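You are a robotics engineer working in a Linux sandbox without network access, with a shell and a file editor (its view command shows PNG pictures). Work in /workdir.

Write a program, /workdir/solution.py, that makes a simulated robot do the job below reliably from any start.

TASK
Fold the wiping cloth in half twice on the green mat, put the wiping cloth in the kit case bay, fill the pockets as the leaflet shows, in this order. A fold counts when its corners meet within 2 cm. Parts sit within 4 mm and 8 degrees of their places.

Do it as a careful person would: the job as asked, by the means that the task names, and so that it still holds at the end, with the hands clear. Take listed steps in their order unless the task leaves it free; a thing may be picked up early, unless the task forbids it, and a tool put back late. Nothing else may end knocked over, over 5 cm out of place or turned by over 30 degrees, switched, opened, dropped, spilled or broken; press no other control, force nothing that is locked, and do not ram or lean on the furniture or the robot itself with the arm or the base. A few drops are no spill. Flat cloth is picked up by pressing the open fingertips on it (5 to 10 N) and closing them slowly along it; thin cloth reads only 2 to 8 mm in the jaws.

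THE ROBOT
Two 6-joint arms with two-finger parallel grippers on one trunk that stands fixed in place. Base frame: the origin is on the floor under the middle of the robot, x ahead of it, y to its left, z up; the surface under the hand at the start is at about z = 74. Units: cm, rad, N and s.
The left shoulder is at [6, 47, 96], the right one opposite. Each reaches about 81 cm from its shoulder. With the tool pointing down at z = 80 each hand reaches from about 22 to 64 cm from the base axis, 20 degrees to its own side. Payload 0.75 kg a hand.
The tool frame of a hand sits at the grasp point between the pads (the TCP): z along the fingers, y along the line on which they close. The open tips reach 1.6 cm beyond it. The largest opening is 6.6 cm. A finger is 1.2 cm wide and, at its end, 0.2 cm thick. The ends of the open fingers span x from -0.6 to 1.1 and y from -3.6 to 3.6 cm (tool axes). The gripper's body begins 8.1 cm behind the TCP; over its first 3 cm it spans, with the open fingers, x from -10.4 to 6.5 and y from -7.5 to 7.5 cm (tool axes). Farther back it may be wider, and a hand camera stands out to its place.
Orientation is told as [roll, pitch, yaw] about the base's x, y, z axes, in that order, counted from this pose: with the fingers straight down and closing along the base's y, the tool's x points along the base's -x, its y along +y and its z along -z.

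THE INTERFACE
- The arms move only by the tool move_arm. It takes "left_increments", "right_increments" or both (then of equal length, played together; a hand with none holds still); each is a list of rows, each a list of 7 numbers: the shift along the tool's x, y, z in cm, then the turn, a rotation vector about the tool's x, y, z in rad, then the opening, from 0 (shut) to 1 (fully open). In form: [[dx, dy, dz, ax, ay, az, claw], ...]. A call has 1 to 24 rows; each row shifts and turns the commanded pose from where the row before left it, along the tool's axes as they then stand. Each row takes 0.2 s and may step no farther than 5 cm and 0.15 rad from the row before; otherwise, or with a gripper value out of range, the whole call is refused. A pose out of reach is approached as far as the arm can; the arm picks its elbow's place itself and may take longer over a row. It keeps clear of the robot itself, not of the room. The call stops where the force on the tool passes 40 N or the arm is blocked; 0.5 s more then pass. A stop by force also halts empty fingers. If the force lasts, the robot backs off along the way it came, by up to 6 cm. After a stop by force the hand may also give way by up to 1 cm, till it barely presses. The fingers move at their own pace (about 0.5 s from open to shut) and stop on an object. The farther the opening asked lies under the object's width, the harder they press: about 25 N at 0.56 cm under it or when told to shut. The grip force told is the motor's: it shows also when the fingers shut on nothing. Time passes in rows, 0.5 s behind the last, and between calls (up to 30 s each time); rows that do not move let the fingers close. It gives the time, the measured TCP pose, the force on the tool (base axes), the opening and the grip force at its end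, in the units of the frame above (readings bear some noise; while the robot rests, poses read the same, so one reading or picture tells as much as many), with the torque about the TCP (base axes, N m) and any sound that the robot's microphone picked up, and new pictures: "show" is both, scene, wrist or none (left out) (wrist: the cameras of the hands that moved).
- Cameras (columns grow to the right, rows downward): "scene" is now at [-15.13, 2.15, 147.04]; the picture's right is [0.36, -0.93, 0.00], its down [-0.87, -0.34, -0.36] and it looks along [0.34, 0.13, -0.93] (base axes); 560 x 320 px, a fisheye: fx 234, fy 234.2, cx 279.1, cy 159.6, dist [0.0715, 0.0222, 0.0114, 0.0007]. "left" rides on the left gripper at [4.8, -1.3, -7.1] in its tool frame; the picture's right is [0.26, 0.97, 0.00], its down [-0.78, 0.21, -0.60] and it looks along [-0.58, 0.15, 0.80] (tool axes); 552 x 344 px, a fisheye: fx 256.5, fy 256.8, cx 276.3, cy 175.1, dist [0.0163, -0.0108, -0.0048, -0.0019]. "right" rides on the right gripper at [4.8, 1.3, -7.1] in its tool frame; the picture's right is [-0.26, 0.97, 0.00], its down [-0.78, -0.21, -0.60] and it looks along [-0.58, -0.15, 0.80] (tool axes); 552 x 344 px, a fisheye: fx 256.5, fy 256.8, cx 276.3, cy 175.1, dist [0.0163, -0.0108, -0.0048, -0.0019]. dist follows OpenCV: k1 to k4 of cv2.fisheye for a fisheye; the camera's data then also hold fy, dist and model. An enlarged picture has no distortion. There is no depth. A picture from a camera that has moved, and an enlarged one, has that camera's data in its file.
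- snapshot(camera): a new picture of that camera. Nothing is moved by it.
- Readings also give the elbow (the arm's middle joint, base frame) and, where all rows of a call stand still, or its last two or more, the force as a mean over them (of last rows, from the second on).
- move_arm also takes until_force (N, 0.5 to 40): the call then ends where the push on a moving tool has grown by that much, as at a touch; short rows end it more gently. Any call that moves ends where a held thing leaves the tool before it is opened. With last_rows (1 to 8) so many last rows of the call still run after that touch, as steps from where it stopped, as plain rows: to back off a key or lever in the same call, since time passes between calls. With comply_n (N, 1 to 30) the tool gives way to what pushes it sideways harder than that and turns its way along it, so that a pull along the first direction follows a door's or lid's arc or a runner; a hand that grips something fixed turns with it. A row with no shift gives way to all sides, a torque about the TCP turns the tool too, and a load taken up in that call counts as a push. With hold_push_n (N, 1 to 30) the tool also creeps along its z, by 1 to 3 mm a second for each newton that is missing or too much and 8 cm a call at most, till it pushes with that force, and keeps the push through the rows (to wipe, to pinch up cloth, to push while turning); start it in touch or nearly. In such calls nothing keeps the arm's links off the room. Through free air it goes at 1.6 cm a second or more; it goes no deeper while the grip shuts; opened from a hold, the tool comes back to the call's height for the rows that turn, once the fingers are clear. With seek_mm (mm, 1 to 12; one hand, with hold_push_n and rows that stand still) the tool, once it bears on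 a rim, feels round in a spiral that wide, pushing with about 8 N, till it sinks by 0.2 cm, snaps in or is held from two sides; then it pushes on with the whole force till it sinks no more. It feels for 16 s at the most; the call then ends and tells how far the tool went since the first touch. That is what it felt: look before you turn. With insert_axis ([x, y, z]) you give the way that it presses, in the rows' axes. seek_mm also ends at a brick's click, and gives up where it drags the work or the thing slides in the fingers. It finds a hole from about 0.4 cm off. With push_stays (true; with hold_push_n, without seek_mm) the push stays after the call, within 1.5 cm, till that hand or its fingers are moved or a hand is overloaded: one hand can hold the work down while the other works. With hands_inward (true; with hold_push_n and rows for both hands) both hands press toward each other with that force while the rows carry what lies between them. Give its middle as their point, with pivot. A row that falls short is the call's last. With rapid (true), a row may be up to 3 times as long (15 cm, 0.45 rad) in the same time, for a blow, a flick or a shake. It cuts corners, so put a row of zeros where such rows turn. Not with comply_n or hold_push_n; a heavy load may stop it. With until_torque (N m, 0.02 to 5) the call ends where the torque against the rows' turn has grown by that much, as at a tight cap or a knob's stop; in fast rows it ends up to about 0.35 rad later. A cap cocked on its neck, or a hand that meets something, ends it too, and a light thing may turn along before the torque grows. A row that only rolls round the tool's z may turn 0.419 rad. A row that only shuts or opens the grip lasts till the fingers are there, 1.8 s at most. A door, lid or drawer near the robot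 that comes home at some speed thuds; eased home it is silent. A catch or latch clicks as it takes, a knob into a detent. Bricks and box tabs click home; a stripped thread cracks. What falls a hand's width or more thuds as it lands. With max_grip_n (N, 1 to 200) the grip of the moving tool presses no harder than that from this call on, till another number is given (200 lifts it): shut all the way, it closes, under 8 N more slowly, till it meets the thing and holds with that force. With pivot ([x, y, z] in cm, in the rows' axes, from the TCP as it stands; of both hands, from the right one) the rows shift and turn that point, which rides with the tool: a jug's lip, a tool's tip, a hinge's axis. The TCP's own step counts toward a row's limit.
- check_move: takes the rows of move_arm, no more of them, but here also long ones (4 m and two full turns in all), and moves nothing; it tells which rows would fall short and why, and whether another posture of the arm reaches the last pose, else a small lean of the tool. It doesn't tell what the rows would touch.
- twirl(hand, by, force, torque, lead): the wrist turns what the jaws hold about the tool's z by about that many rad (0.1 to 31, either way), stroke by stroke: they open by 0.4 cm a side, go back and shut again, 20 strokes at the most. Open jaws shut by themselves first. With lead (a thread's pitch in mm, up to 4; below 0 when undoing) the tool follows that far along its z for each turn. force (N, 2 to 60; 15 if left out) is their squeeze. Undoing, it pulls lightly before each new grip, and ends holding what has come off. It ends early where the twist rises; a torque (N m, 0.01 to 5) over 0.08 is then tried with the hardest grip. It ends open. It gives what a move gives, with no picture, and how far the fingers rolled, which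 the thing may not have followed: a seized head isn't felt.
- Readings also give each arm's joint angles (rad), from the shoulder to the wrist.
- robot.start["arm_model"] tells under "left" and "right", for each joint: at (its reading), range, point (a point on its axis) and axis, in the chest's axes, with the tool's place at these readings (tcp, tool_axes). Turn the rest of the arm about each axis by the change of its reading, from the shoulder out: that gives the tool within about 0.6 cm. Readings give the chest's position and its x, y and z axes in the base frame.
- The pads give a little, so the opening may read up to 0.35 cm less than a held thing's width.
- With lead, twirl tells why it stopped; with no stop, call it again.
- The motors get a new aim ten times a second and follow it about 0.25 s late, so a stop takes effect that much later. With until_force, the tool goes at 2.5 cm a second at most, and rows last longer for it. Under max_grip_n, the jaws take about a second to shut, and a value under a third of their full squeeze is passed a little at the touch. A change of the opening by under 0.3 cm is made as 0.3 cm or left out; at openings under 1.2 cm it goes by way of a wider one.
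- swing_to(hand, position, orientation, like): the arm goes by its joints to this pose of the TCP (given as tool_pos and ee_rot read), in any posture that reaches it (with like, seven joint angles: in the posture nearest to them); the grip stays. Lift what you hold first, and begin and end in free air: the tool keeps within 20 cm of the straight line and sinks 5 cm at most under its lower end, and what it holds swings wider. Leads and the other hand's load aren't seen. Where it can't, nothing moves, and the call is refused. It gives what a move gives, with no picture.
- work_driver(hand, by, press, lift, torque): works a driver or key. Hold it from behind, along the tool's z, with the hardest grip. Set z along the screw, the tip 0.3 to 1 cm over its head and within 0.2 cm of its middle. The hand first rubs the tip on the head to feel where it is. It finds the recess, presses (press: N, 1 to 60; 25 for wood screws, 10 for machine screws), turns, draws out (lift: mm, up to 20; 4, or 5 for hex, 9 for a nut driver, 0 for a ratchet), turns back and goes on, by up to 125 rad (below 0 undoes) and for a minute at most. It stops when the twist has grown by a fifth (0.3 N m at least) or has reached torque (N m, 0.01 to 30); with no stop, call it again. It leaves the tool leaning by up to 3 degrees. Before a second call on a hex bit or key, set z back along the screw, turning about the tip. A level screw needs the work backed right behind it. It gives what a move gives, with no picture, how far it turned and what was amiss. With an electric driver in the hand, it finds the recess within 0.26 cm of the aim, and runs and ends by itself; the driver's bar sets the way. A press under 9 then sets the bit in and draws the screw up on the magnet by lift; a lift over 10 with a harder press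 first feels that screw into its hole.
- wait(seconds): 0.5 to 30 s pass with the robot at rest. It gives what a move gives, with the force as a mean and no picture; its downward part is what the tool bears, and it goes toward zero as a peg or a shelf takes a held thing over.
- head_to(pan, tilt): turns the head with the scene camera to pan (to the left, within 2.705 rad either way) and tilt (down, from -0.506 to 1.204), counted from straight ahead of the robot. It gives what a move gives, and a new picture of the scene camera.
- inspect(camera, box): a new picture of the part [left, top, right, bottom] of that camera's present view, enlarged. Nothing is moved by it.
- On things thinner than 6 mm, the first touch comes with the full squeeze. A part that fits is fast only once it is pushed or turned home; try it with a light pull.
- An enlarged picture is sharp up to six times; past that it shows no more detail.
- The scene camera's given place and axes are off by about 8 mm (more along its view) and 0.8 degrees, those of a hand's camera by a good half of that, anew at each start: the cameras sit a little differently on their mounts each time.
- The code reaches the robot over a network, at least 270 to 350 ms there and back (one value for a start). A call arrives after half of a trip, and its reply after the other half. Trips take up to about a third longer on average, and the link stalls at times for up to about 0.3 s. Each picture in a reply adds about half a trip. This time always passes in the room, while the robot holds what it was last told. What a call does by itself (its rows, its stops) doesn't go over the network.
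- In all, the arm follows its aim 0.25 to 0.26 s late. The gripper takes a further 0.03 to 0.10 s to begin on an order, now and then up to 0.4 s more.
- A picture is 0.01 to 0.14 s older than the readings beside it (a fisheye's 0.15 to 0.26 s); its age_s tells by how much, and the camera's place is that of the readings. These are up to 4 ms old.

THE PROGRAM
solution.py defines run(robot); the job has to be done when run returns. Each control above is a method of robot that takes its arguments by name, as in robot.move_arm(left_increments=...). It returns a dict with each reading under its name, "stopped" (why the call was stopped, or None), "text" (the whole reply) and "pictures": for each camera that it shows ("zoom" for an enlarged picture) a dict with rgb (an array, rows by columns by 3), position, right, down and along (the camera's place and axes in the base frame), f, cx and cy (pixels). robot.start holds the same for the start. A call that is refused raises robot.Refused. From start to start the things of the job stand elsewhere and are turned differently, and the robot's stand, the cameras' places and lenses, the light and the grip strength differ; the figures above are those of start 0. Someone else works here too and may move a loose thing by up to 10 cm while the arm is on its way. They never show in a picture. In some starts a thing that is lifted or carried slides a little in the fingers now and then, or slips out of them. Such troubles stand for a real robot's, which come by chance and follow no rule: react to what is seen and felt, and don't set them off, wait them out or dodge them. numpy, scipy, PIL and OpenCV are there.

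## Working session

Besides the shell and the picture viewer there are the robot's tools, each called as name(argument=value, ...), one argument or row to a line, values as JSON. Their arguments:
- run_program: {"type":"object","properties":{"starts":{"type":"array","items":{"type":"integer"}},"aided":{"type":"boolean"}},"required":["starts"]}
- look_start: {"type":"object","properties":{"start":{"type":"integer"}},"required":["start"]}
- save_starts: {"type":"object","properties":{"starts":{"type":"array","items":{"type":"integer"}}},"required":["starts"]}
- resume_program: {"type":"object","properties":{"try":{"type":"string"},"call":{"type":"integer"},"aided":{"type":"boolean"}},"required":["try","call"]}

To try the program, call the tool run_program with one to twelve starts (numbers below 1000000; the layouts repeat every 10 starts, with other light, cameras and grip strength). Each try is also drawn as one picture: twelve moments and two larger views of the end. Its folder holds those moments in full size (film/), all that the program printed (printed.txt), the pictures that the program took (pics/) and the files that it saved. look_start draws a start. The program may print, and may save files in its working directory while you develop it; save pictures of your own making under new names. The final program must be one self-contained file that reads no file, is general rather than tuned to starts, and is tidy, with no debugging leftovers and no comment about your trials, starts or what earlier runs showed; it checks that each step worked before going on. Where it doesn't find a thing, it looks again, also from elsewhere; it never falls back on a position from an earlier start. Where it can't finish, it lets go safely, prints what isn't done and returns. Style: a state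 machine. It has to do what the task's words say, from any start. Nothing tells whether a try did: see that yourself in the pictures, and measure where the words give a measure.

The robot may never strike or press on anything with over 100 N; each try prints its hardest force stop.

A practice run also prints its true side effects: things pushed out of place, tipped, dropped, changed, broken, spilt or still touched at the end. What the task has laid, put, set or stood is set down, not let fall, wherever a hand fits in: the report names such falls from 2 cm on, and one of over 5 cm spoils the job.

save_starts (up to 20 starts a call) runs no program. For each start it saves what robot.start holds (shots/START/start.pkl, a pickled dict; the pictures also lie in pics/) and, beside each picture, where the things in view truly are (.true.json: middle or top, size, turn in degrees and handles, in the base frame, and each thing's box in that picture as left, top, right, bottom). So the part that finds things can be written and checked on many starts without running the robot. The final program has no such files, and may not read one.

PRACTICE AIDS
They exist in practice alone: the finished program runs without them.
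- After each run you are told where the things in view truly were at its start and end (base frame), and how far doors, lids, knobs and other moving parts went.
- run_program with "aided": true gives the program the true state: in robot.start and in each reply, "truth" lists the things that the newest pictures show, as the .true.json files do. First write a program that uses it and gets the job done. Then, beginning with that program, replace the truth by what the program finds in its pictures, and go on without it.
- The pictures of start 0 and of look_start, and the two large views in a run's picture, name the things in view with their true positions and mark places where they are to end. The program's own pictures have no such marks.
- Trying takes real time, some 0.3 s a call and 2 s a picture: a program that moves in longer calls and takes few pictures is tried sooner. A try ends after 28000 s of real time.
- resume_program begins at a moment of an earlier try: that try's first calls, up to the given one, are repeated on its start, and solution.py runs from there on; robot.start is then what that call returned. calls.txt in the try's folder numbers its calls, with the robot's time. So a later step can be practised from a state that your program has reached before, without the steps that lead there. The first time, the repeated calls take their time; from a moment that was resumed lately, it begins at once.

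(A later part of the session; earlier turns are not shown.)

run_program(
  starts=[1021,1022,1023,1024,1025,1026,1027,1028,1029,1030,1031,1032],
)

```text
start 1021: the program ran to its end; ended at 1308 s after 630 calls; force stops 0; side effects: none; picture: runs/054_start1021/film.png
truly, at the start (base frame, cm): wiping cloth middle [48.6, -0.1, 74.1], its own corners [[30.6, 15.4, 74.1], [33.3, -16.9, 74.1], [65.5, -14.9, 74.1], [62.9, 17.3, 74.1]], 100% lying open; green mat top [48.5, 0.0, 74.0], turned -90.0 degrees; kit case bay top [41.4, -34.6, 74.4], turned -110.0 degrees; kit case middle [46.9, -36.6, 76.0], turned -110.0 degrees; air duster can middle [58.2, 45.7, 78.8], turned 67.0 degrees; swab tube middle [27.5, 26.1, 78.2], turned 12.0 degrees; solvent bottle middle [38.4, 38.1, 78.2], turned -166.0 degrees; grease stick middle [49.1, 36.4, 77.7], turned -159.0 degrees; wipes box middle [48.0, 29.0, 76.9], turned 17.0 degrees; ferrule cleaner middle [68.4, 27.1, 78.0], turned -70.0 degrees; eye loupe middle [55.3, 38.1, 76.5], turned -148.0 degrees; dust cap pot middle [63.0, 27.2, 76.5], turned -57.0 degrees
truly, at the end (base frame, cm): wiping cloth middle [40.8, -34.3, 75.0], its own corners [[50.7, -28.9, 74.5], [49.6, -30.4, 76.2], [50.7, -29.0, 74.9], [50.4, -30.2, 74.7]], 27% lying open; green mat top [48.5, 0.0, 74.0], turned -90.0 degrees; kit case bay top [41.1, -35.1, 74.4], turned -111.0 degrees; kit case middle [46.6, -37.2, 76.0], turned -111.0 degrees; air duster can middle [61.5, -33.2, 80.0], turned -32.0 degrees; swab tube middle [59.3, -39.1, 79.4], turned 22.0 degrees; solvent bottle middle [57.1, -44.6, 79.4], turned 157.0 degrees; grease stick middle [54.9, -50.2, 78.9], turned 138.0 degrees; wipes box middle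 [56.3, -31.4, 78.1], turned -111.0 degrees; ferrule cleaner middle [54.2, -37.1, 79.2], turned 178.0 degrees; eye loupe middle [52.1, -42.7, 77.7], turned 93.0 degrees; dust cap pot middle [49.9, -48.3, 77.7], turned -149.0 degrees; black coax jumper middle [34.1, -59.0, 74.3]; black coax plug middle [42.7, -61.4, 74.7], turned 85.0 degrees; black coax plug middle [42.7, -56.6, 74.7], turned 86.0 degrees; yellow coax plug middle [50.3, -61.4, 74.7], turned -91.0 degrees
The job is done.

start 1022: the program ran to its end; ended at 1235 s after 631 calls; force stops 0; side effects: none; picture: runs/054_start1022/film.png
truly, at the start (base frame, cm): wiping cloth middle [46.5, 2.5, 74.1], its own corners [[28.0, 17.2, 74.1], [31.8, -14.9, 74.1], [63.9, -11.6, 74.1], [60.1, 20.4, 74.1]], 100% lying open; green mat top [48.5, 0.0, 74.0], turned -90.0 degrees; kit case bay top [45.9, -32.7, 74.4], turned -87.0 degrees; kit case middle [51.8, -32.4, 76.0], turned -87.0 degrees; air duster can middle [33.8, 42.9, 78.8], turned 108.0 degrees; swab tube middle [44.9, 26.8, 78.2], turned 20.0 degrees; solvent bottle middle [50.8, 31.5, 78.2], turned 27.0 degrees; grease stick middle [67.6, 42.3, 77.7], turned 81.0 degrees; wipes box middle [47.7, 41.4, 76.9], turned -134.0 degrees; ferrule cleaner middle [68.7, 27.5, 78.0], turned 110.0 degrees; eye loupe middle [54.2, 44.1, 76.5], turned -32.0 degrees; dust cap pot middle [31.1, 31.9, 76.5], turned -146.0 degrees
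truly, at the end (base frame, cm): wiping cloth middle [44.7, -33.7, 75.0], its own corners [[51.7, -24.7, 74.5], [51.8, -26.6, 75.1], [51.8, -24.9, 74.9], [51.6, -25.6, 74.7]], 27% lying open; green mat top [48.5, 0.0, 74.0], turned -90.0 degrees; kit case bay top [45.8, -33.5, 74.4], turned -86.0 degrees; kit case middle [51.7, -33.1, 76.0], turned -86.0 degrees; air duster can middle [63.4, -23.4, 80.0], turned 18.0 degrees; swab tube middle [63.9, -29.5, 79.4], turned -95.0 degrees; solvent bottle middle [64.4, -35.5, 79.4], turned -8.0 degrees; grease stick middle [64.7, -41.5, 78.9], turned 64.0 degrees; wipes box middle [58.0, -23.6, 78.1], turned 94.0 degrees; ferrule cleaner middle [58.6, -29.9, 79.2], turned 23.0 degrees; eye loupe middle [58.9, -35.9, 77.7], turned -137.0 degrees; dust cap pot middle [59.4, -41.8, 77.7], turned 124.0 degrees; black coax jumper middle [34.1, -59.0, 74.3]; black coax plug middle [42.7, -61.4, 74.7], turned 85.0 degrees; black coax plug middle [42.7, -56.6, 74.7], turned 86.0 degrees; yellow coax plug middle [50.3, -61.4, 74.7], turned -91.0 degrees
The job is done.

start 1023: the program ran to its end; ended at 1304 s after 633 calls; force stops 0; side effects: none; picture: runs/054_start1023/film.png
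truly, at the start (base frame, cm): wiping cloth middle [39.8, 6.1, 74.1], its own corners [[24.3, 23.9, 74.1], [22.4, -8.4, 74.1], [54.5, -10.9, 74.1], [56.5, 21.3, 74.1]], 100% lying open; green mat top [43.5, 5.0, 74.0], turned -90.0 degrees; kit case bay top [40.2, -36.2, 74.4], turned -89.0 degrees; kit case middle [46.1, -36.2, 76.0], turned -89.0 degrees; air duster can middle [51.9, 37.9, 78.8], turned -20.0 degrees; swab tube middle [30.0, 34.2, 78.2], turned 108.0 degrees; solvent bottle middle [65.4, 30.3, 78.2], turned 106.0 degrees; grease stick middle [59.5, 32.1, 77.7], turned -95.0 degrees; wipes box middle [35.9, 50.6, 76.9], turned -119.0 degrees; ferrule cleaner middle [23.8, 36.1, 78.0], turned 35.0 degrees; eye loupe middle [42.4, 40.3, 76.5], turned 45.0 degrees; dust cap pot middle [68.0, 43.3, 76.5], turned 7.0 degrees
truly, at the end (base frame, cm): wiping cloth middle [40.6, -37.0, 75.0], its own corners [[48.3, -29.9, 74.5], [48.1, -29.3, 74.9], [48.8, -28.6, 74.8], [48.2, -31.2, 74.7]], 28% lying open; green mat top [43.5, 5.0, 74.0], turned -90.0 degrees; kit case bay top [40.5, -36.7, 74.4], turned -89.0 degrees; kit case middle [46.4, -36.5, 76.0], turned -89.0 degrees; air duster can middle [58.6, -27.3, 80.0], turned 18.0 degrees; swab tube middle [58.8, -33.5, 79.4], turned 94.0 degrees; solvent bottle middle [58.8, -39.5, 79.4], turned 54.0 degrees; grease stick middle [59.0, -45.5, 78.9], turned -107.0 degrees; wipes box middle [53.1, -27.3, 78.1], turned 91.0 degrees; ferrule cleaner middle [53.4, -33.6, 79.2], turned -68.0 degrees; eye loupe middle [53.5, -39.6, 77.7], turned -43.0 degrees; dust cap pot middle [53.5, -45.5, 77.7], turned -143.0 degrees; black coax jumper middle [29.1, -54.0, 74.3]; black coax plug middle [37.7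, -56.4, 74.7], turned 85.0 degrees; black coax plug middle [37.7, -51.6, 74.7], turned 86.0 degrees; yellow coax plug middle [45.3, -56.4, 74.7], turned -91.0 degrees
The job is done.

start 1024: the program ran to its end; ended at 1552 s after 764 calls; force stops 0; side effects: none; picture: runs/054_start1024/film.png
truly, at the start (base frame, cm): wiping cloth middle [47.5, 5.6, 74.1], its own corners [[28.6, 19.7, 74.1], [33.4, -12.2, 74.1], [65.4, -8.0, 74.4], [60.6, 23.9, 74.1]], 100% lying open; green mat top [43.5, 5.0, 74.0], turned -90.0 degrees; kit case bay top [45.4, -33.8, 74.4], turned 98.0 degrees; kit case middle [39.5, -34.6, 76.0], turned 98.0 degrees; air duster can middle [30.9, 41.7, 78.8], turned 116.0 degrees; swab tube middle [68.8, 23.4, 78.2], turned -51.0 degrees; solvent bottle middle [59.4, 37.6, 78.2], turned 132.0 degrees; grease stick middle [23.5, 36.2, 77.7], turned 58.0 degrees; wipes box middle [29.0, 33.7, 76.9], turned -107.0 degrees; ferrule cleaner middle [35.6, 28.7, 78.0], turned -95.0 degrees; eye loupe middle [44.8, 30.7, 76.5], turned 34.0 degrees; dust cap pot middle [52.9, 41.4, 76.5], turned 78.0 degrees
truly, at the end (base frame, cm): wiping cloth middle [43.0, -35.5, 74.9], its own corners [[51.1, -28.1, 74.5], [50.8, -28.6, 75.1], [51.0, -27.0, 74.6], [51.2, -29.5, 74.7]], 27% lying open; green mat top [43.5, 5.0, 74.0], turned -90.0 degrees; kit case bay top [43.9, -35.4, 74.4], turned 93.0 degrees; kit case middle [38.0, -35.7, 76.0], turned 93.0 degrees; air duster can middle [23.4, -45.0, 79.8], turned -101.0 degrees; swab tube middle [25.7, -39.1, 79.4], turned -57.0 degrees; solvent bottle middle [25.4, -33.1, 79.4], turned 138.0 degrees; grease stick middle [25.1, -27.0, 78.9], turned 30.0 degrees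; wipes box middle [33.4, -44.8, 79.0], turned 93.0 degrees; ferrule cleaner middle [31.2, -38.8, 79.2], turned -169.0 degrees; eye loupe middle [30.9, -32.8, 77.7], turned -83.0 degrees; dust cap pot middle [30.6, -26.9, 77.7], turned -8.0 degrees; black coax jumper middle [29.1, -54.0, 74.3]; black coax plug middle [37.7, -56.4, 74.7], turned 85.0 degrees; black coax plug middle [37.7, -51.6, 74.7], turned 86.0 degrees; yellow coax plug middle [45.3, -56.4, 74.7], turned -91.0 degrees
seat_part: the pocket of the wipes box is not in view
Not done: seat the air duster can

start 1025: the program ran to its end; ended at 1256 s after 625 calls; force stops 0; side effects: none; picture: runs/054_start1025/film.png
truly, at the start (base frame, cm): wiping cloth middle [51.0, 3.8, 74.1], its own corners [[34.1, 20.3, 74.1], [34.7, -12.0, 74.1], [67.0, -12.1, 74.1], [66.5, 20.2, 74.1]], 100% lying open; green mat top [48.5, 0.0, 74.0], turned -90.0 degrees; kit case bay top [45.5, -30.7, 74.4], turned -175.0 degrees; kit case middle [46.0, -36.6, 76.0], turned -175.0 degrees; air duster can middle [63.5, 35.5, 78.8], turned 47.0 degrees; swab tube middle [46.2, 27.2, 78.2], turned -122.0 degrees; solvent bottle middle [68.9, 28.1, 78.2], turned 156.0 degrees; grease stick middle [70.5, 36.6, 77.7], turned -84.0 degrees; wipes box middle [50.7, 36.4, 76.9], turned 174.0 degrees; ferrule cleaner middle [32.8, 40.3, 78.0], turned -67.0 degrees; eye loupe middle [73.7, 21.3, 76.5], turned -116.0 degrees; dust cap pot middle [35.2, 29.7, 76.5], turned 148.0 degrees
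truly, at the end (base frame, cm): wiping cloth middle [44.5, -31.0, 75.0], its own corners [[51.7, -22.3, 74.5], [51.6, -24.3, 75.1], [51.8, -22.6, 74.9], [52.2, -23.3, 74.7]], 26% lying open; green mat top [48.5, 0.0, 74.0], turned -90.0 degrees; kit case bay top [44.8, -31.0, 74.4], turned -176.0 degrees; kit case middle [45.1, -36.9, 76.0], turned -176.0 degrees; air duster can middle [54.9, -48.8, 80.0], turned -106.0 degrees; swab tube middle [48.9, -49.1, 79.4], turned 176.0 degrees; solvent bottle middle [42.9, -49.5, 79.4], turned 51.0 degrees; grease stick middle [36.9, -49.9, 78.9], turned -179.0 degrees; wipes box middle [54.7, -43.3, 78.1], turned 4.0 degrees; ferrule cleaner middle [48.5, -43.7, 79.2], turned -103.0 degrees; eye loupe middle [42.5, -44.1, 77.7], turned -177.0 degrees; dust cap pot middle [36.5, -44.5, 77.7], turned 147.0 degrees; black coax jumper middle [34.1, -59.0, 74.3]; black coax plug middle [42.7, -61.4, 74.7], turned 85.0 degrees; black coax plug middle [42.7, -56.6, 74.7], turned 86.0 degrees; yellow coax plug middle [50.3, -61.4, 74.7], turned -91.0 degrees
The job is done.

start 1026: the program ran to its end; ended at 1295 s after 638 calls; force stops 0; side effects: none; picture: runs/054_start1026/film.png
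truly, at the start (base frame, cm): wiping cloth middle [43.2, 8.7, 74.1], its own corners [[24.7, 23.4, 74.1], [28.5, -8.7, 74.1], [60.6, -5.5, 74.1], [56.8, 26.6, 74.1]], 100% lying open; green mat top [43.5, 5.0, 74.0], turned -90.0 degrees; kit case bay top [38.0, -32.7, 74.4], turned -91.0 degrees; kit case middle [43.9, -32.9, 76.0], turned -91.0 degrees; air duster can middle [29.5, 54.3, 78.8], turned -9.0 degrees; swab tube middle [46.2, 38.1, 78.2], turned -157.0 degrees; solvent bottle middle [63.3, 42.7, 78.2], turned -18.0 degrees; grease stick middle [50.5, 29.3, 77.7], turned -138.0 degrees; wipes box middle [54.2, 36.0, 76.9], turned -44.0 degrees; ferrule cleaner middle [27.6, 42.9, 78.0], turned -79.0 degrees; eye loupe middle [36.3, 33.0, 76.5], turned 168.0 degrees; dust cap pot middle [27.9, 32.9, 76.5], turned 120.0 degrees
truly, at the end (base frame, cm): wiping cloth middle [36.6, -32.6, 74.9], its own corners [[43.9, -23.8, 74.5], [44.4, -26.4, 75.1], [44.3, -24.7, 75.1], [44.4, -25.3, 74.6]], 26% lying open; green mat top [43.5, 5.0, 74.0], turned -90.0 degrees; kit case bay top [37.8, -33.0, 74.4], turned -93.0 degrees; kit case middle [43.7, -33.3, 76.0], turned -93.0 degrees; air duster can middle [56.6, -25.0, 80.0], turned -83.0 degrees; swab tube middle [56.3, -31.2, 79.4], turned -168.0 degrees; solvent bottle middle [56.0, -37.2, 79.4], turned -54.0 degrees; grease stick middle [55.6, -43.2, 78.9], turned 133.0 degrees; wipes box middle [51.3, -24.7, 78.1], turned -93.0 degrees; ferrule cleaner middle [50.8, -31.0, 79.2], turned -157.0 degrees; eye loupe middle [50.4, -36.8, 77.7], turned 84.0 degrees; dust cap pot middle [50.2, -42.9, 77.7], turned 24.0 degrees; black coax jumper middle [29.1, -54.0, 74.3]; black coax plug middle [37.7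, -56.4, 74.7], turned 85.0 degrees; black coax plug middle [37.7, -51.6, 74.7], turned 86.0 degrees; yellow coax plug middle [45.3, -56.4, 74.7], turned -91.0 degrees
stage_part: the eye loupe is not where it was seen
The job is done.

start 1027: the program ran to its end; ended at 1425 s after 681 calls; force stops 0; side effects: none; picture: runs/054_start1027/film.png
truly, at the start (base frame, cm): wiping cloth middle [43.6, 4.9, 74.1], its own corners [[25.6, 20.4, 74.1], [28.3, -11.9, 74.1], [60.5, -9.9, 74.1], [57.9, 22.3, 74.1]], 100% lying open; green mat top [43.5, 5.0, 74.0], turned -90.0 degrees; kit case bay top [32.6, -28.8, 74.4], turned -83.0 degrees; kit case middle [38.5, -28.1, 76.0], turned -83.0 degrees; air duster can middle [67.7, 31.7, 78.8], turned 178.0 degrees; swab tube middle [55.0, 39.2, 78.2], turned 94.0 degrees; solvent bottle middle [62.0, 41.6, 78.2], turned -97.0 degrees; grease stick middle [45.6, 43.5, 77.7], turned -135.0 degrees; wipes box middle [23.9, 32.2, 76.9], turned 119.0 degrees; ferrule cleaner middle [22.7, 38.9, 78.0], turned 66.0 degrees; eye loupe middle [36.2, 40.8, 76.5], turned 111.0 degrees; dust cap pot middle [40.3, 29.4, 76.5], turned 153.0 degrees
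truly, at the end (base frame, cm): wiping cloth middle [30.7, -28.3, 75.0], its own corners [[37.7, -19.8, 74.5], [38.1, -21.5, 75.1], [38.1, -19.6, 74.9], [38.0, -20.9, 74.6]], 27% lying open; green mat top [43.5, 5.0, 74.0], turned -90.0 degrees; kit case bay top [32.0, -29.0, 74.4], turned -85.0 degrees; kit case middle [37.9, -28.4, 76.0], turned -85.0 degrees; air duster can middle [49.4, -18.2, 80.0], turned 81.0 degrees; swab tube middle [50.0, -24.4, 79.4], turned -127.0 degrees; solvent bottle middle [50.7, -30.3, 79.4], turned -138.0 degrees; grease stick middle [51.2, -36.3, 78.9], turned -165.0 degrees; wipes box middle [44.1, -18.7, 78.1], turned 95.0 degrees; ferrule cleaner middle [44.7, -24.9, 79.2], turned -30.0 degrees; eye loupe middle [45.3, -30.9, 77.7], turned 12.0 degrees; dust cap pot middle [45.8, -36.8, 77.7], turned 81.0 degrees; black coax jumper middle [29.1, -54.0, 74.3]; black coax plug middle [37.7, -56.4, 74.7], turned 85.0 degrees; black coax plug middle [37.7, -51.6, 74.7], turned 86.0 degrees; yellow coax plug middle [45.3, -56.4, 74.7], turned -91.0 degrees
seat_part: stopped in row 3 (right hand): the held thing left the tool; the commanded pose is now the measured one
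The job is done.

start 1028: the program ran to its end; ended at 1329 s after 626 calls; force stops 0; side effects: none; picture: runs/054_start1028/film.png
truly, at the start (base frame, cm): wiping cloth middle [48.6, -0.1, 74.1], its own corners [[30.6, 15.3, 74.1], [33.2, -16.9, 74.1], [65.5, -14.9, 74.1], [62.9, 17.3, 74.1]], 100% lying open; green mat top [48.5, 0.0, 74.0], turned -90.0 degrees; kit case bay top [41.8, -32.9, 74.4], turned -96.0 degrees; kit case middle [47.6, -33.5, 76.0], turned -96.0 degrees; air duster can middle [44.8, 29.6, 78.8], turned 157.0 degrees; swab tube middle [57.2, 37.9, 78.2], turned 38.0 degrees; solvent bottle middle [71.9, 23.8, 78.2], turned -29.0 degrees; grease stick middle [65.0, 27.0, 77.7], turned -102.0 degrees; wipes box middle [45.1, 46.9, 76.9], turned 16.0 degrees; ferrule cleaner middle [29.2, 33.0, 78.0], turned -178.0 degrees; eye loupe middle [36.5, 38.9, 76.5], turned -155.0 degrees; dust cap pot middle [30.0, 27.2, 76.5], turned 41.0 degrees
truly, at the end (base frame, cm): wiping cloth middle [40.6, -33.5, 75.0], its own corners [[49.2, -26.8, 74.5], [48.6, -27.4, 75.0], [49.5, -26.4, 74.9], [49.1, -27.3, 74.7]], 27% lying open; green mat top [48.5, 0.0, 74.0], turned -90.0 degrees; kit case bay top [41.5, -33.4, 74.4], turned -98.0 degrees; kit case middle [47.3, -34.2, 76.0], turned -98.0 degrees; air duster can middle [60.9, -26.9, 80.0], turned 119.0 degrees; swab tube middle [60.1, -33.1, 79.4], turned 15.0 degrees; solvent bottle middle [59.2, -39.1, 79.4], turned -100.0 degrees; grease stick middle [58.5, -45.0, 78.9], turned -110.0 degrees; wipes box middle [55.5, -26.1, 78.1], turned -98.0 degrees; ferrule cleaner middle [54.6, -32.4, 79.2], turned 154.0 degrees; eye loupe middle [53.9, -38.3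, 77.7], turned 86.0 degrees; dust cap pot middle [53.2, -44.3, 77.7], turned -49.0 degrees; black coax jumper middle [34.1, -59.0, 74.3]; black coax plug middle [42.7, -61.4, 74.7], turned 85.0 degrees; black coax plug middle [42.7, -56.6, 74.7], turned 86.0 degrees; yellow coax plug middle [50.3, -61.4, 74.7], turned -91.0 degrees
The job is done.

start 1029: the program ran to its end; ended at 1290 s after 643 calls; force stops 0; side effects: none; picture: runs/054_start1029/film.png
truly, at the start (base frame, cm): wiping cloth middle [44.6, -0.9, 74.1], its own corners [[30.2, 17.8, 74.1], [26.3, -14.3, 74.1], [58.3, -18.8, 74.1], [62.2, 13.3, 74.1]], 100% lying open; green mat top [48.5, 0.0, 74.0], turned -90.0 degrees; kit case bay top [42.6, -38.0, 74.4], turned -76.0 degrees; kit case middle [48.4, -36.5, 76.0], turned -76.0 degrees; air duster can middle [40.0, 27.9, 78.8], turned 179.0 degrees; swab tube middle [34.0, 39.7, 78.2], turned -139.0 degrees; solvent bottle middle [31.2, 33.3, 78.2], turned 16.0 degrees; grease stick middle [50.8, 37.9, 77.7], turned -91.0 degrees; wipes box middle [58.6, 46.1, 76.9], turned -178.0 degrees; ferrule cleaner middle [54.2, 30.2, 78.0], turned -49.0 degrees; eye loupe middle [75.5, 21.2, 76.5], turned -29.0 degrees; dust cap pot middle [40.5, 35.8, 76.5], turned -48.0 degrees
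truly, at the end (base frame, cm): wiping cloth middle [42.1, -38.9, 74.9], its own corners [[46.8, -28.8, 74.5], [48.4, -31.2, 75.1], [47.9, -29.3, 74.9], [47.6, -29.5, 74.7]], 27% lying open; green mat top [48.5, 0.0, 74.0], turned -90.0 degrees; kit case bay top [43.1, -38.1, 74.4], turned -76.0 degrees; kit case middle [48.8, -36.7, 76.0], turned -76.0 degrees; air duster can middle [58.8, -24.9, 80.0], turned 156.0 degrees; swab tube middle [60.3, -30.9, 79.4], turned 116.0 degrees; solvent bottle middle [61.7, -36.8, 79.4], turned -139.0 degrees; grease stick middle [63.1, -42.6, 78.9], turned -113.0 degrees; wipes box middle [53.4, -26.3, 78.1], turned 104.0 degrees; ferrule cleaner middle [54.9, -32.3, 79.2], turned -141.0 degrees; eye loupe middle [56.5, -38.1, 77.7], turned 175.0 degrees; dust cap pot middle [57.7, -44.0, 77.7], turned -154.0 degrees; black coax jumper middle [34.1, -59.0, 74.3]; black coax plug middle [42.7, -61.4, 74.7], turned 85.0 degrees; black coax plug middle [42.7, -56.6, 74.7], turned 86.0 degrees; yellow coax plug middle [50.3, -61.4, 74.7], turned -91.0 degrees
The job is done.

start 1030: the program ran to its end; ended at 1302 s after 639 calls; force stops 0; side effects: none; picture: runs/054_start1030/film.png
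truly, at the start (base frame, cm): wiping cloth middle [48.6, 9.9, 74.1], its own corners [[30.6, 25.3, 74.1], [33.3, -6.9, 74.1], [65.5, -4.9, 74.1], [62.9, 27.3, 74.1]], 100% lying open; green mat top [48.5, 10.0, 74.0], turned -90.0 degrees; kit case bay top [52.5, -25.8, 74.4], turned 86.0 degrees; kit case middle [46.6, -25.3, 76.0], turned 86.0 degrees; air duster can middle [72.6, 31.2, 78.8], turned -16.0 degrees; swab tube middle [32.3, 37.9, 78.2], turned -21.0 degrees; solvent bottle middle [58.7, 54.7, 78.2], turned -72.0 degrees; grease stick middle [49.1, 57.6, 77.7], turned 135.0 degrees; wipes box middle [37.7, 56.0, 76.9], turned -66.0 degrees; ferrule cleaner middle [59.5, 42.1, 78.0], turned 2.0 degrees; eye loupe middle [31.7, 58.3, 76.5], turned 137.0 degrees; dust cap pot middle [51.2, 33.6, 76.5], turned 147.0 degrees
truly, at the end (base frame, cm): wiping cloth middle [51.7, -25.0, 75.0], its own corners [[60.3, -17.6, 74.5], [59.9, -19.3, 75.1], [60.1, -17.6, 74.8], [60.1, -18.6, 74.7]], 26% lying open; green mat top [48.5, 10.0, 74.0], turned -90.0 degrees; kit case bay top [52.6, -25.3, 74.4], turned 85.0 degrees; kit case middle [46.7, -24.7, 76.0], turned 85.0 degrees; air duster can middle [33.6, -32.7, 80.0], turned -75.0 degrees; swab tube middle [34.1, -26.3, 79.4], turned -47.0 degrees; solvent bottle middle [34.7, -20.3, 79.4], turned -113.0 degrees; grease stick middle [35.2, -14.4, 78.9], turned 90.0 degrees; wipes box middle [38.9, -33.1, 78.1], turned 85.0 degrees; ferrule cleaner middle [39.5, -26.9, 79.2], turned -84.0 degrees; eye loupe middle [40.0, -21.0, 77.7], turned -12.0 degrees; dust cap pot middle [40.6, -15.0, 77.7], turned 35.0 degrees; black coax jumper middle [34.1, -49.0, 74.3]; black coax plug middle [42.7, -51.4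, 74.7], turned 85.0 degrees; aerial board middle [40.0, -75.0, 76.1], turned -90.0 degrees; black coax plug middle [42.7, -46.6, 74.7], turned 86.0 degrees
The job is done.

start 1031: the program ran to its end; ended at 1292 s after 629 calls; force stops 0; side effects: none; picture: runs/054_start1031/film.png
truly, at the start (base frame, cm): wiping cloth middle [48.6, -0.1, 74.1], its own corners [[30.6, 15.3, 74.1], [33.2, -16.9, 74.1], [65.5, -14.9, 74.1], [62.9, 17.3, 74.1]], 100% lying open; green mat top [48.5, 0.0, 74.0], turned -90.0 degrees; kit case bay top [41.4, -34.6, 74.4], turned -110.0 degrees; kit case middle [46.9, -36.6, 76.0], turned -110.0 degrees; air duster can middle [58.2, 45.7, 78.8], turned 67.0 degrees; swab tube middle [27.6, 26.1, 78.2], turned 11.0 degrees; solvent bottle middle [38.5, 38.1, 78.2], turned -166.0 degrees; grease stick middle [49.1, 36.4, 77.7], turned -159.0 degrees; wipes box middle [48.0, 29.0, 76.9], turned 17.0 degrees; ferrule cleaner middle [68.4, 27.1, 78.0], turned -70.0 degrees; eye loupe middle [55.3, 38.1, 76.5], turned -148.0 degrees; dust cap pot middle [63.0, 27.1, 76.5], turned -57.0 degrees
truly, at the end (base frame, cm): wiping cloth middle [40.7, -36.3, 75.0], its own corners [[49.9, -32.5, 74.5], [50.9, -32.0, 74.9], [51.2, -30.4, 74.6], [49.6, -33.3, 74.7]], 29% lying open; green mat top [48.5, 0.0, 74.0], turned -90.0 degrees; kit case bay top [41.3, -35.3, 74.4], turned -111.0 degrees; kit case middle [46.8, -37.4, 76.0], turned -111.0 degrees; air duster can middle [61.7, -33.4, 80.0], turned -45.0 degrees; swab tube middle [59.5, -39.2, 79.4], turned -3.0 degrees; solvent bottle middle [57.4, -44.8, 79.4], turned 166.0 degrees; grease stick middle [55.2, -50.4, 78.9], turned 93.0 degrees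; wipes box middle [56.5, -31.5, 78.1], turned -111.0 degrees; ferrule cleaner middle [54.5, -37.3, 79.2], turned 165.0 degrees; eye loupe middle [52.1, -42.8, 77.7], turned 98.0 degrees; dust cap pot middle [50.1, -48.4, 77.7], turned -174.0 degrees; black coax jumper middle [34.1, -59.0, 74.3]; black coax plug middle [42.7, -61.4, 74.7], turned 85.0 degrees; black coax plug middle [42.7, -56.6, 74.7], turned 86.0 degrees; yellow coax plug middle [50.3, -61.4, 74.7], turned -91.0 degrees
The job is done.

start 1032: the program ran to its end; ended at 1326 s after 636 calls; force stops 0; side effects: none; picture: runs/054_start1032/film.png
truly, at the start (base frame, cm): wiping cloth middle [46.5, 2.5, 74.1], its own corners [[28.0, 17.2, 74.1], [31.8, -14.9, 74.1], [63.9, -11.7, 74.1], [60.1, 20.4, 74.1]], 100% lying open; green mat top [48.5, 0.0, 74.0], turned -90.0 degrees; kit case bay top [45.9, -32.8, 74.4], turned -87.0 degrees; kit case middle [51.8, -32.4, 76.0], turned -87.0 degrees; air duster can middle [33.8, 42.9, 78.8], turned 108.0 degrees; swab tube middle [44.9, 26.8, 78.2], turned 20.0 degrees; solvent bottle middle [50.8, 31.5, 78.2], turned 27.0 degrees; grease stick middle [67.7, 42.3, 77.7], turned 81.0 degrees; wipes box middle [47.7, 41.3, 76.9], turned -134.0 degrees; ferrule cleaner middle [68.7, 27.5, 78.0], turned 110.0 degrees; eye loupe middle [54.2, 44.1, 76.5], turned -32.0 degrees; dust cap pot middle [31.2, 31.9, 76.5], turned -146.0 degrees
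truly, at the end (base frame, cm): wiping cloth middle [45.6, -32.3, 75.0], its own corners [[53.1, -24.3, 74.5], [53.3, -25.8, 75.2], [53.1, -23.4, 74.7], [53.1, -25.5, 74.6]], 28% lying open; green mat top [48.5, 0.0, 74.0], turned -90.0 degrees; kit case bay top [45.9, -33.2, 74.4], turned -87.0 degrees; kit case middle [51.8, -32.9, 76.0], turned -87.0 degrees; air duster can middle [63.8, -23.3, 80.0], turned 23.0 degrees; swab tube middle [64.1, -29.5, 79.4], turned -76.0 degrees; solvent bottle middle [64.3, -35.4, 79.4], turned -6.0 degrees; grease stick middle [64.0, -40.7, 80.3], turned 5.0 degrees; wipes box middle [58.4, -23.4, 78.1], turned 93.0 degrees; ferrule cleaner middle [58.7, -29.6, 79.2], turned 21.0 degrees; eye loupe middle [58.9, -35.6, 77.7], turned -157.0 degrees; dust cap pot middle [59.4, -41.7, 77.7], turned 116.0 degrees; black coax jumper middle [34.1, -59.0, 74.3]; black coax plug middle [42.7, -61.4, 74.7], turned 85.0 degrees; black coax plug middle [42.7, -56.6, 74.7], turned 86.0 degrees; yellow coax plug middle [50.3, -61.4, 74.7], turned -91.0 degrees
The job is done.
```

```bash
cd /workdir; cmp solution.py dev/final_054.py && echo same; ls runs | grep 054; tail -n 15 runs/054_start1024/printed.txt; echo ----; tail -n 15 runs/054_start1032/printed.txt
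```

```text
same
054_start1021
054_start1022
054_start1023
054_start1024
054_start1025
054_start1026
054_start1027
054_start1028
054_start1029
054_start1030
054_start1031
054_start1032
seat_part: the pocket of the wipes box is not in view
Not done: seat the air duster can
----
The job is done.
```

View /workdir/runs/054_start1024/film.png

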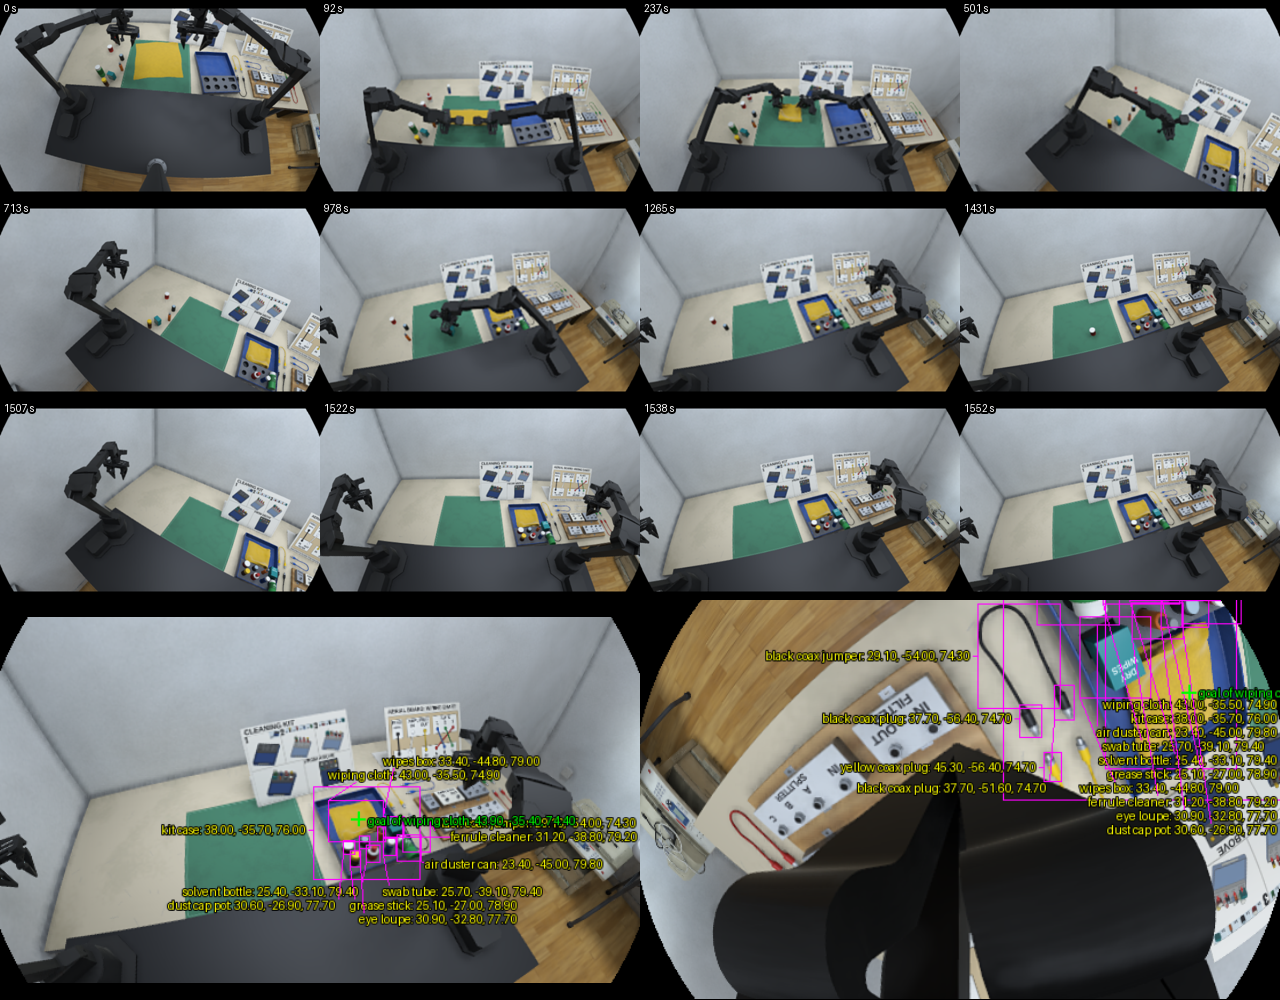

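View /workdir/runs/054_start1032/film.png

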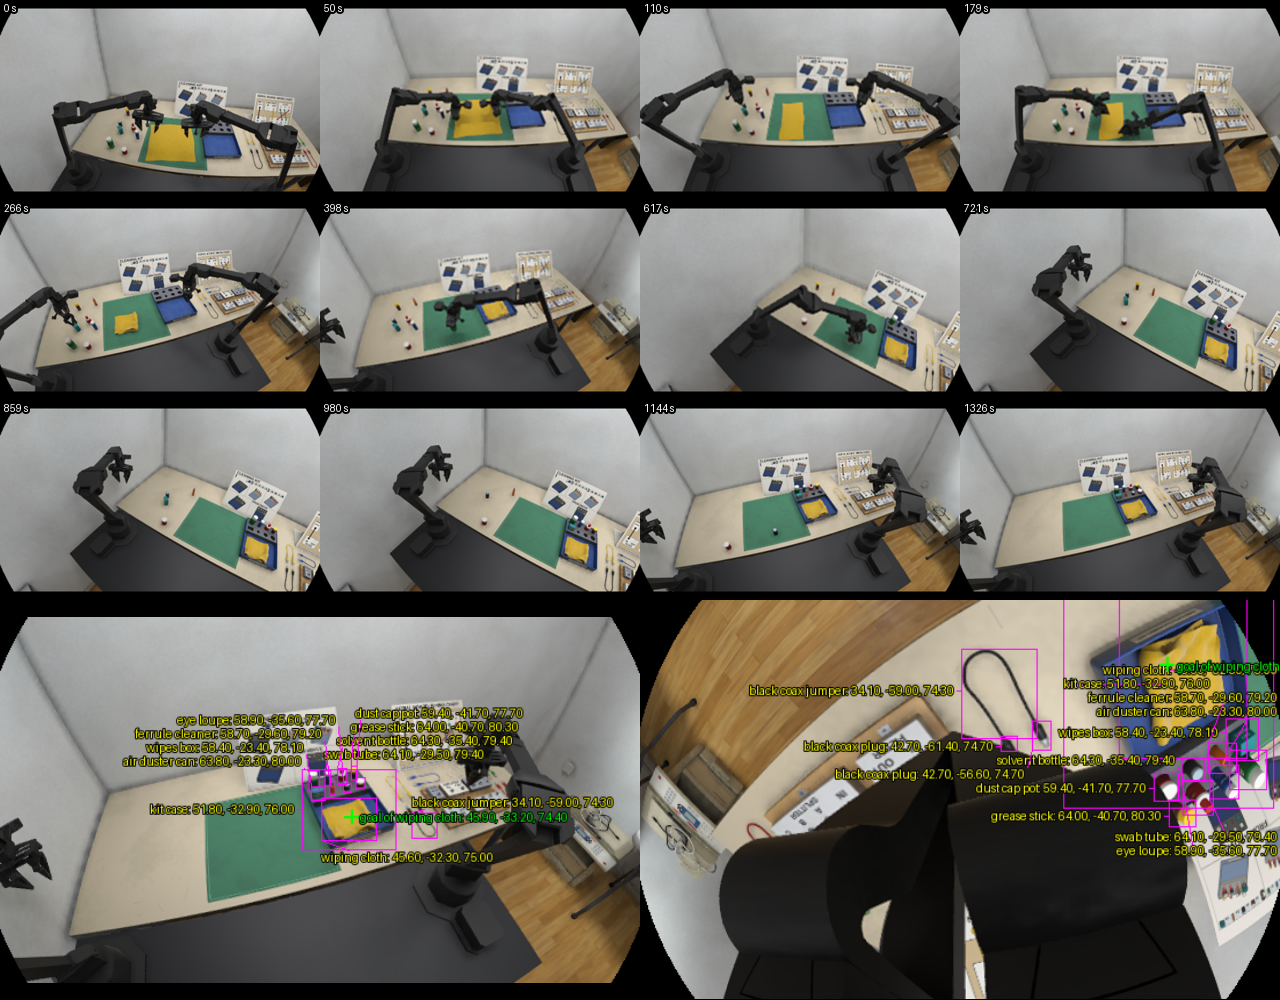

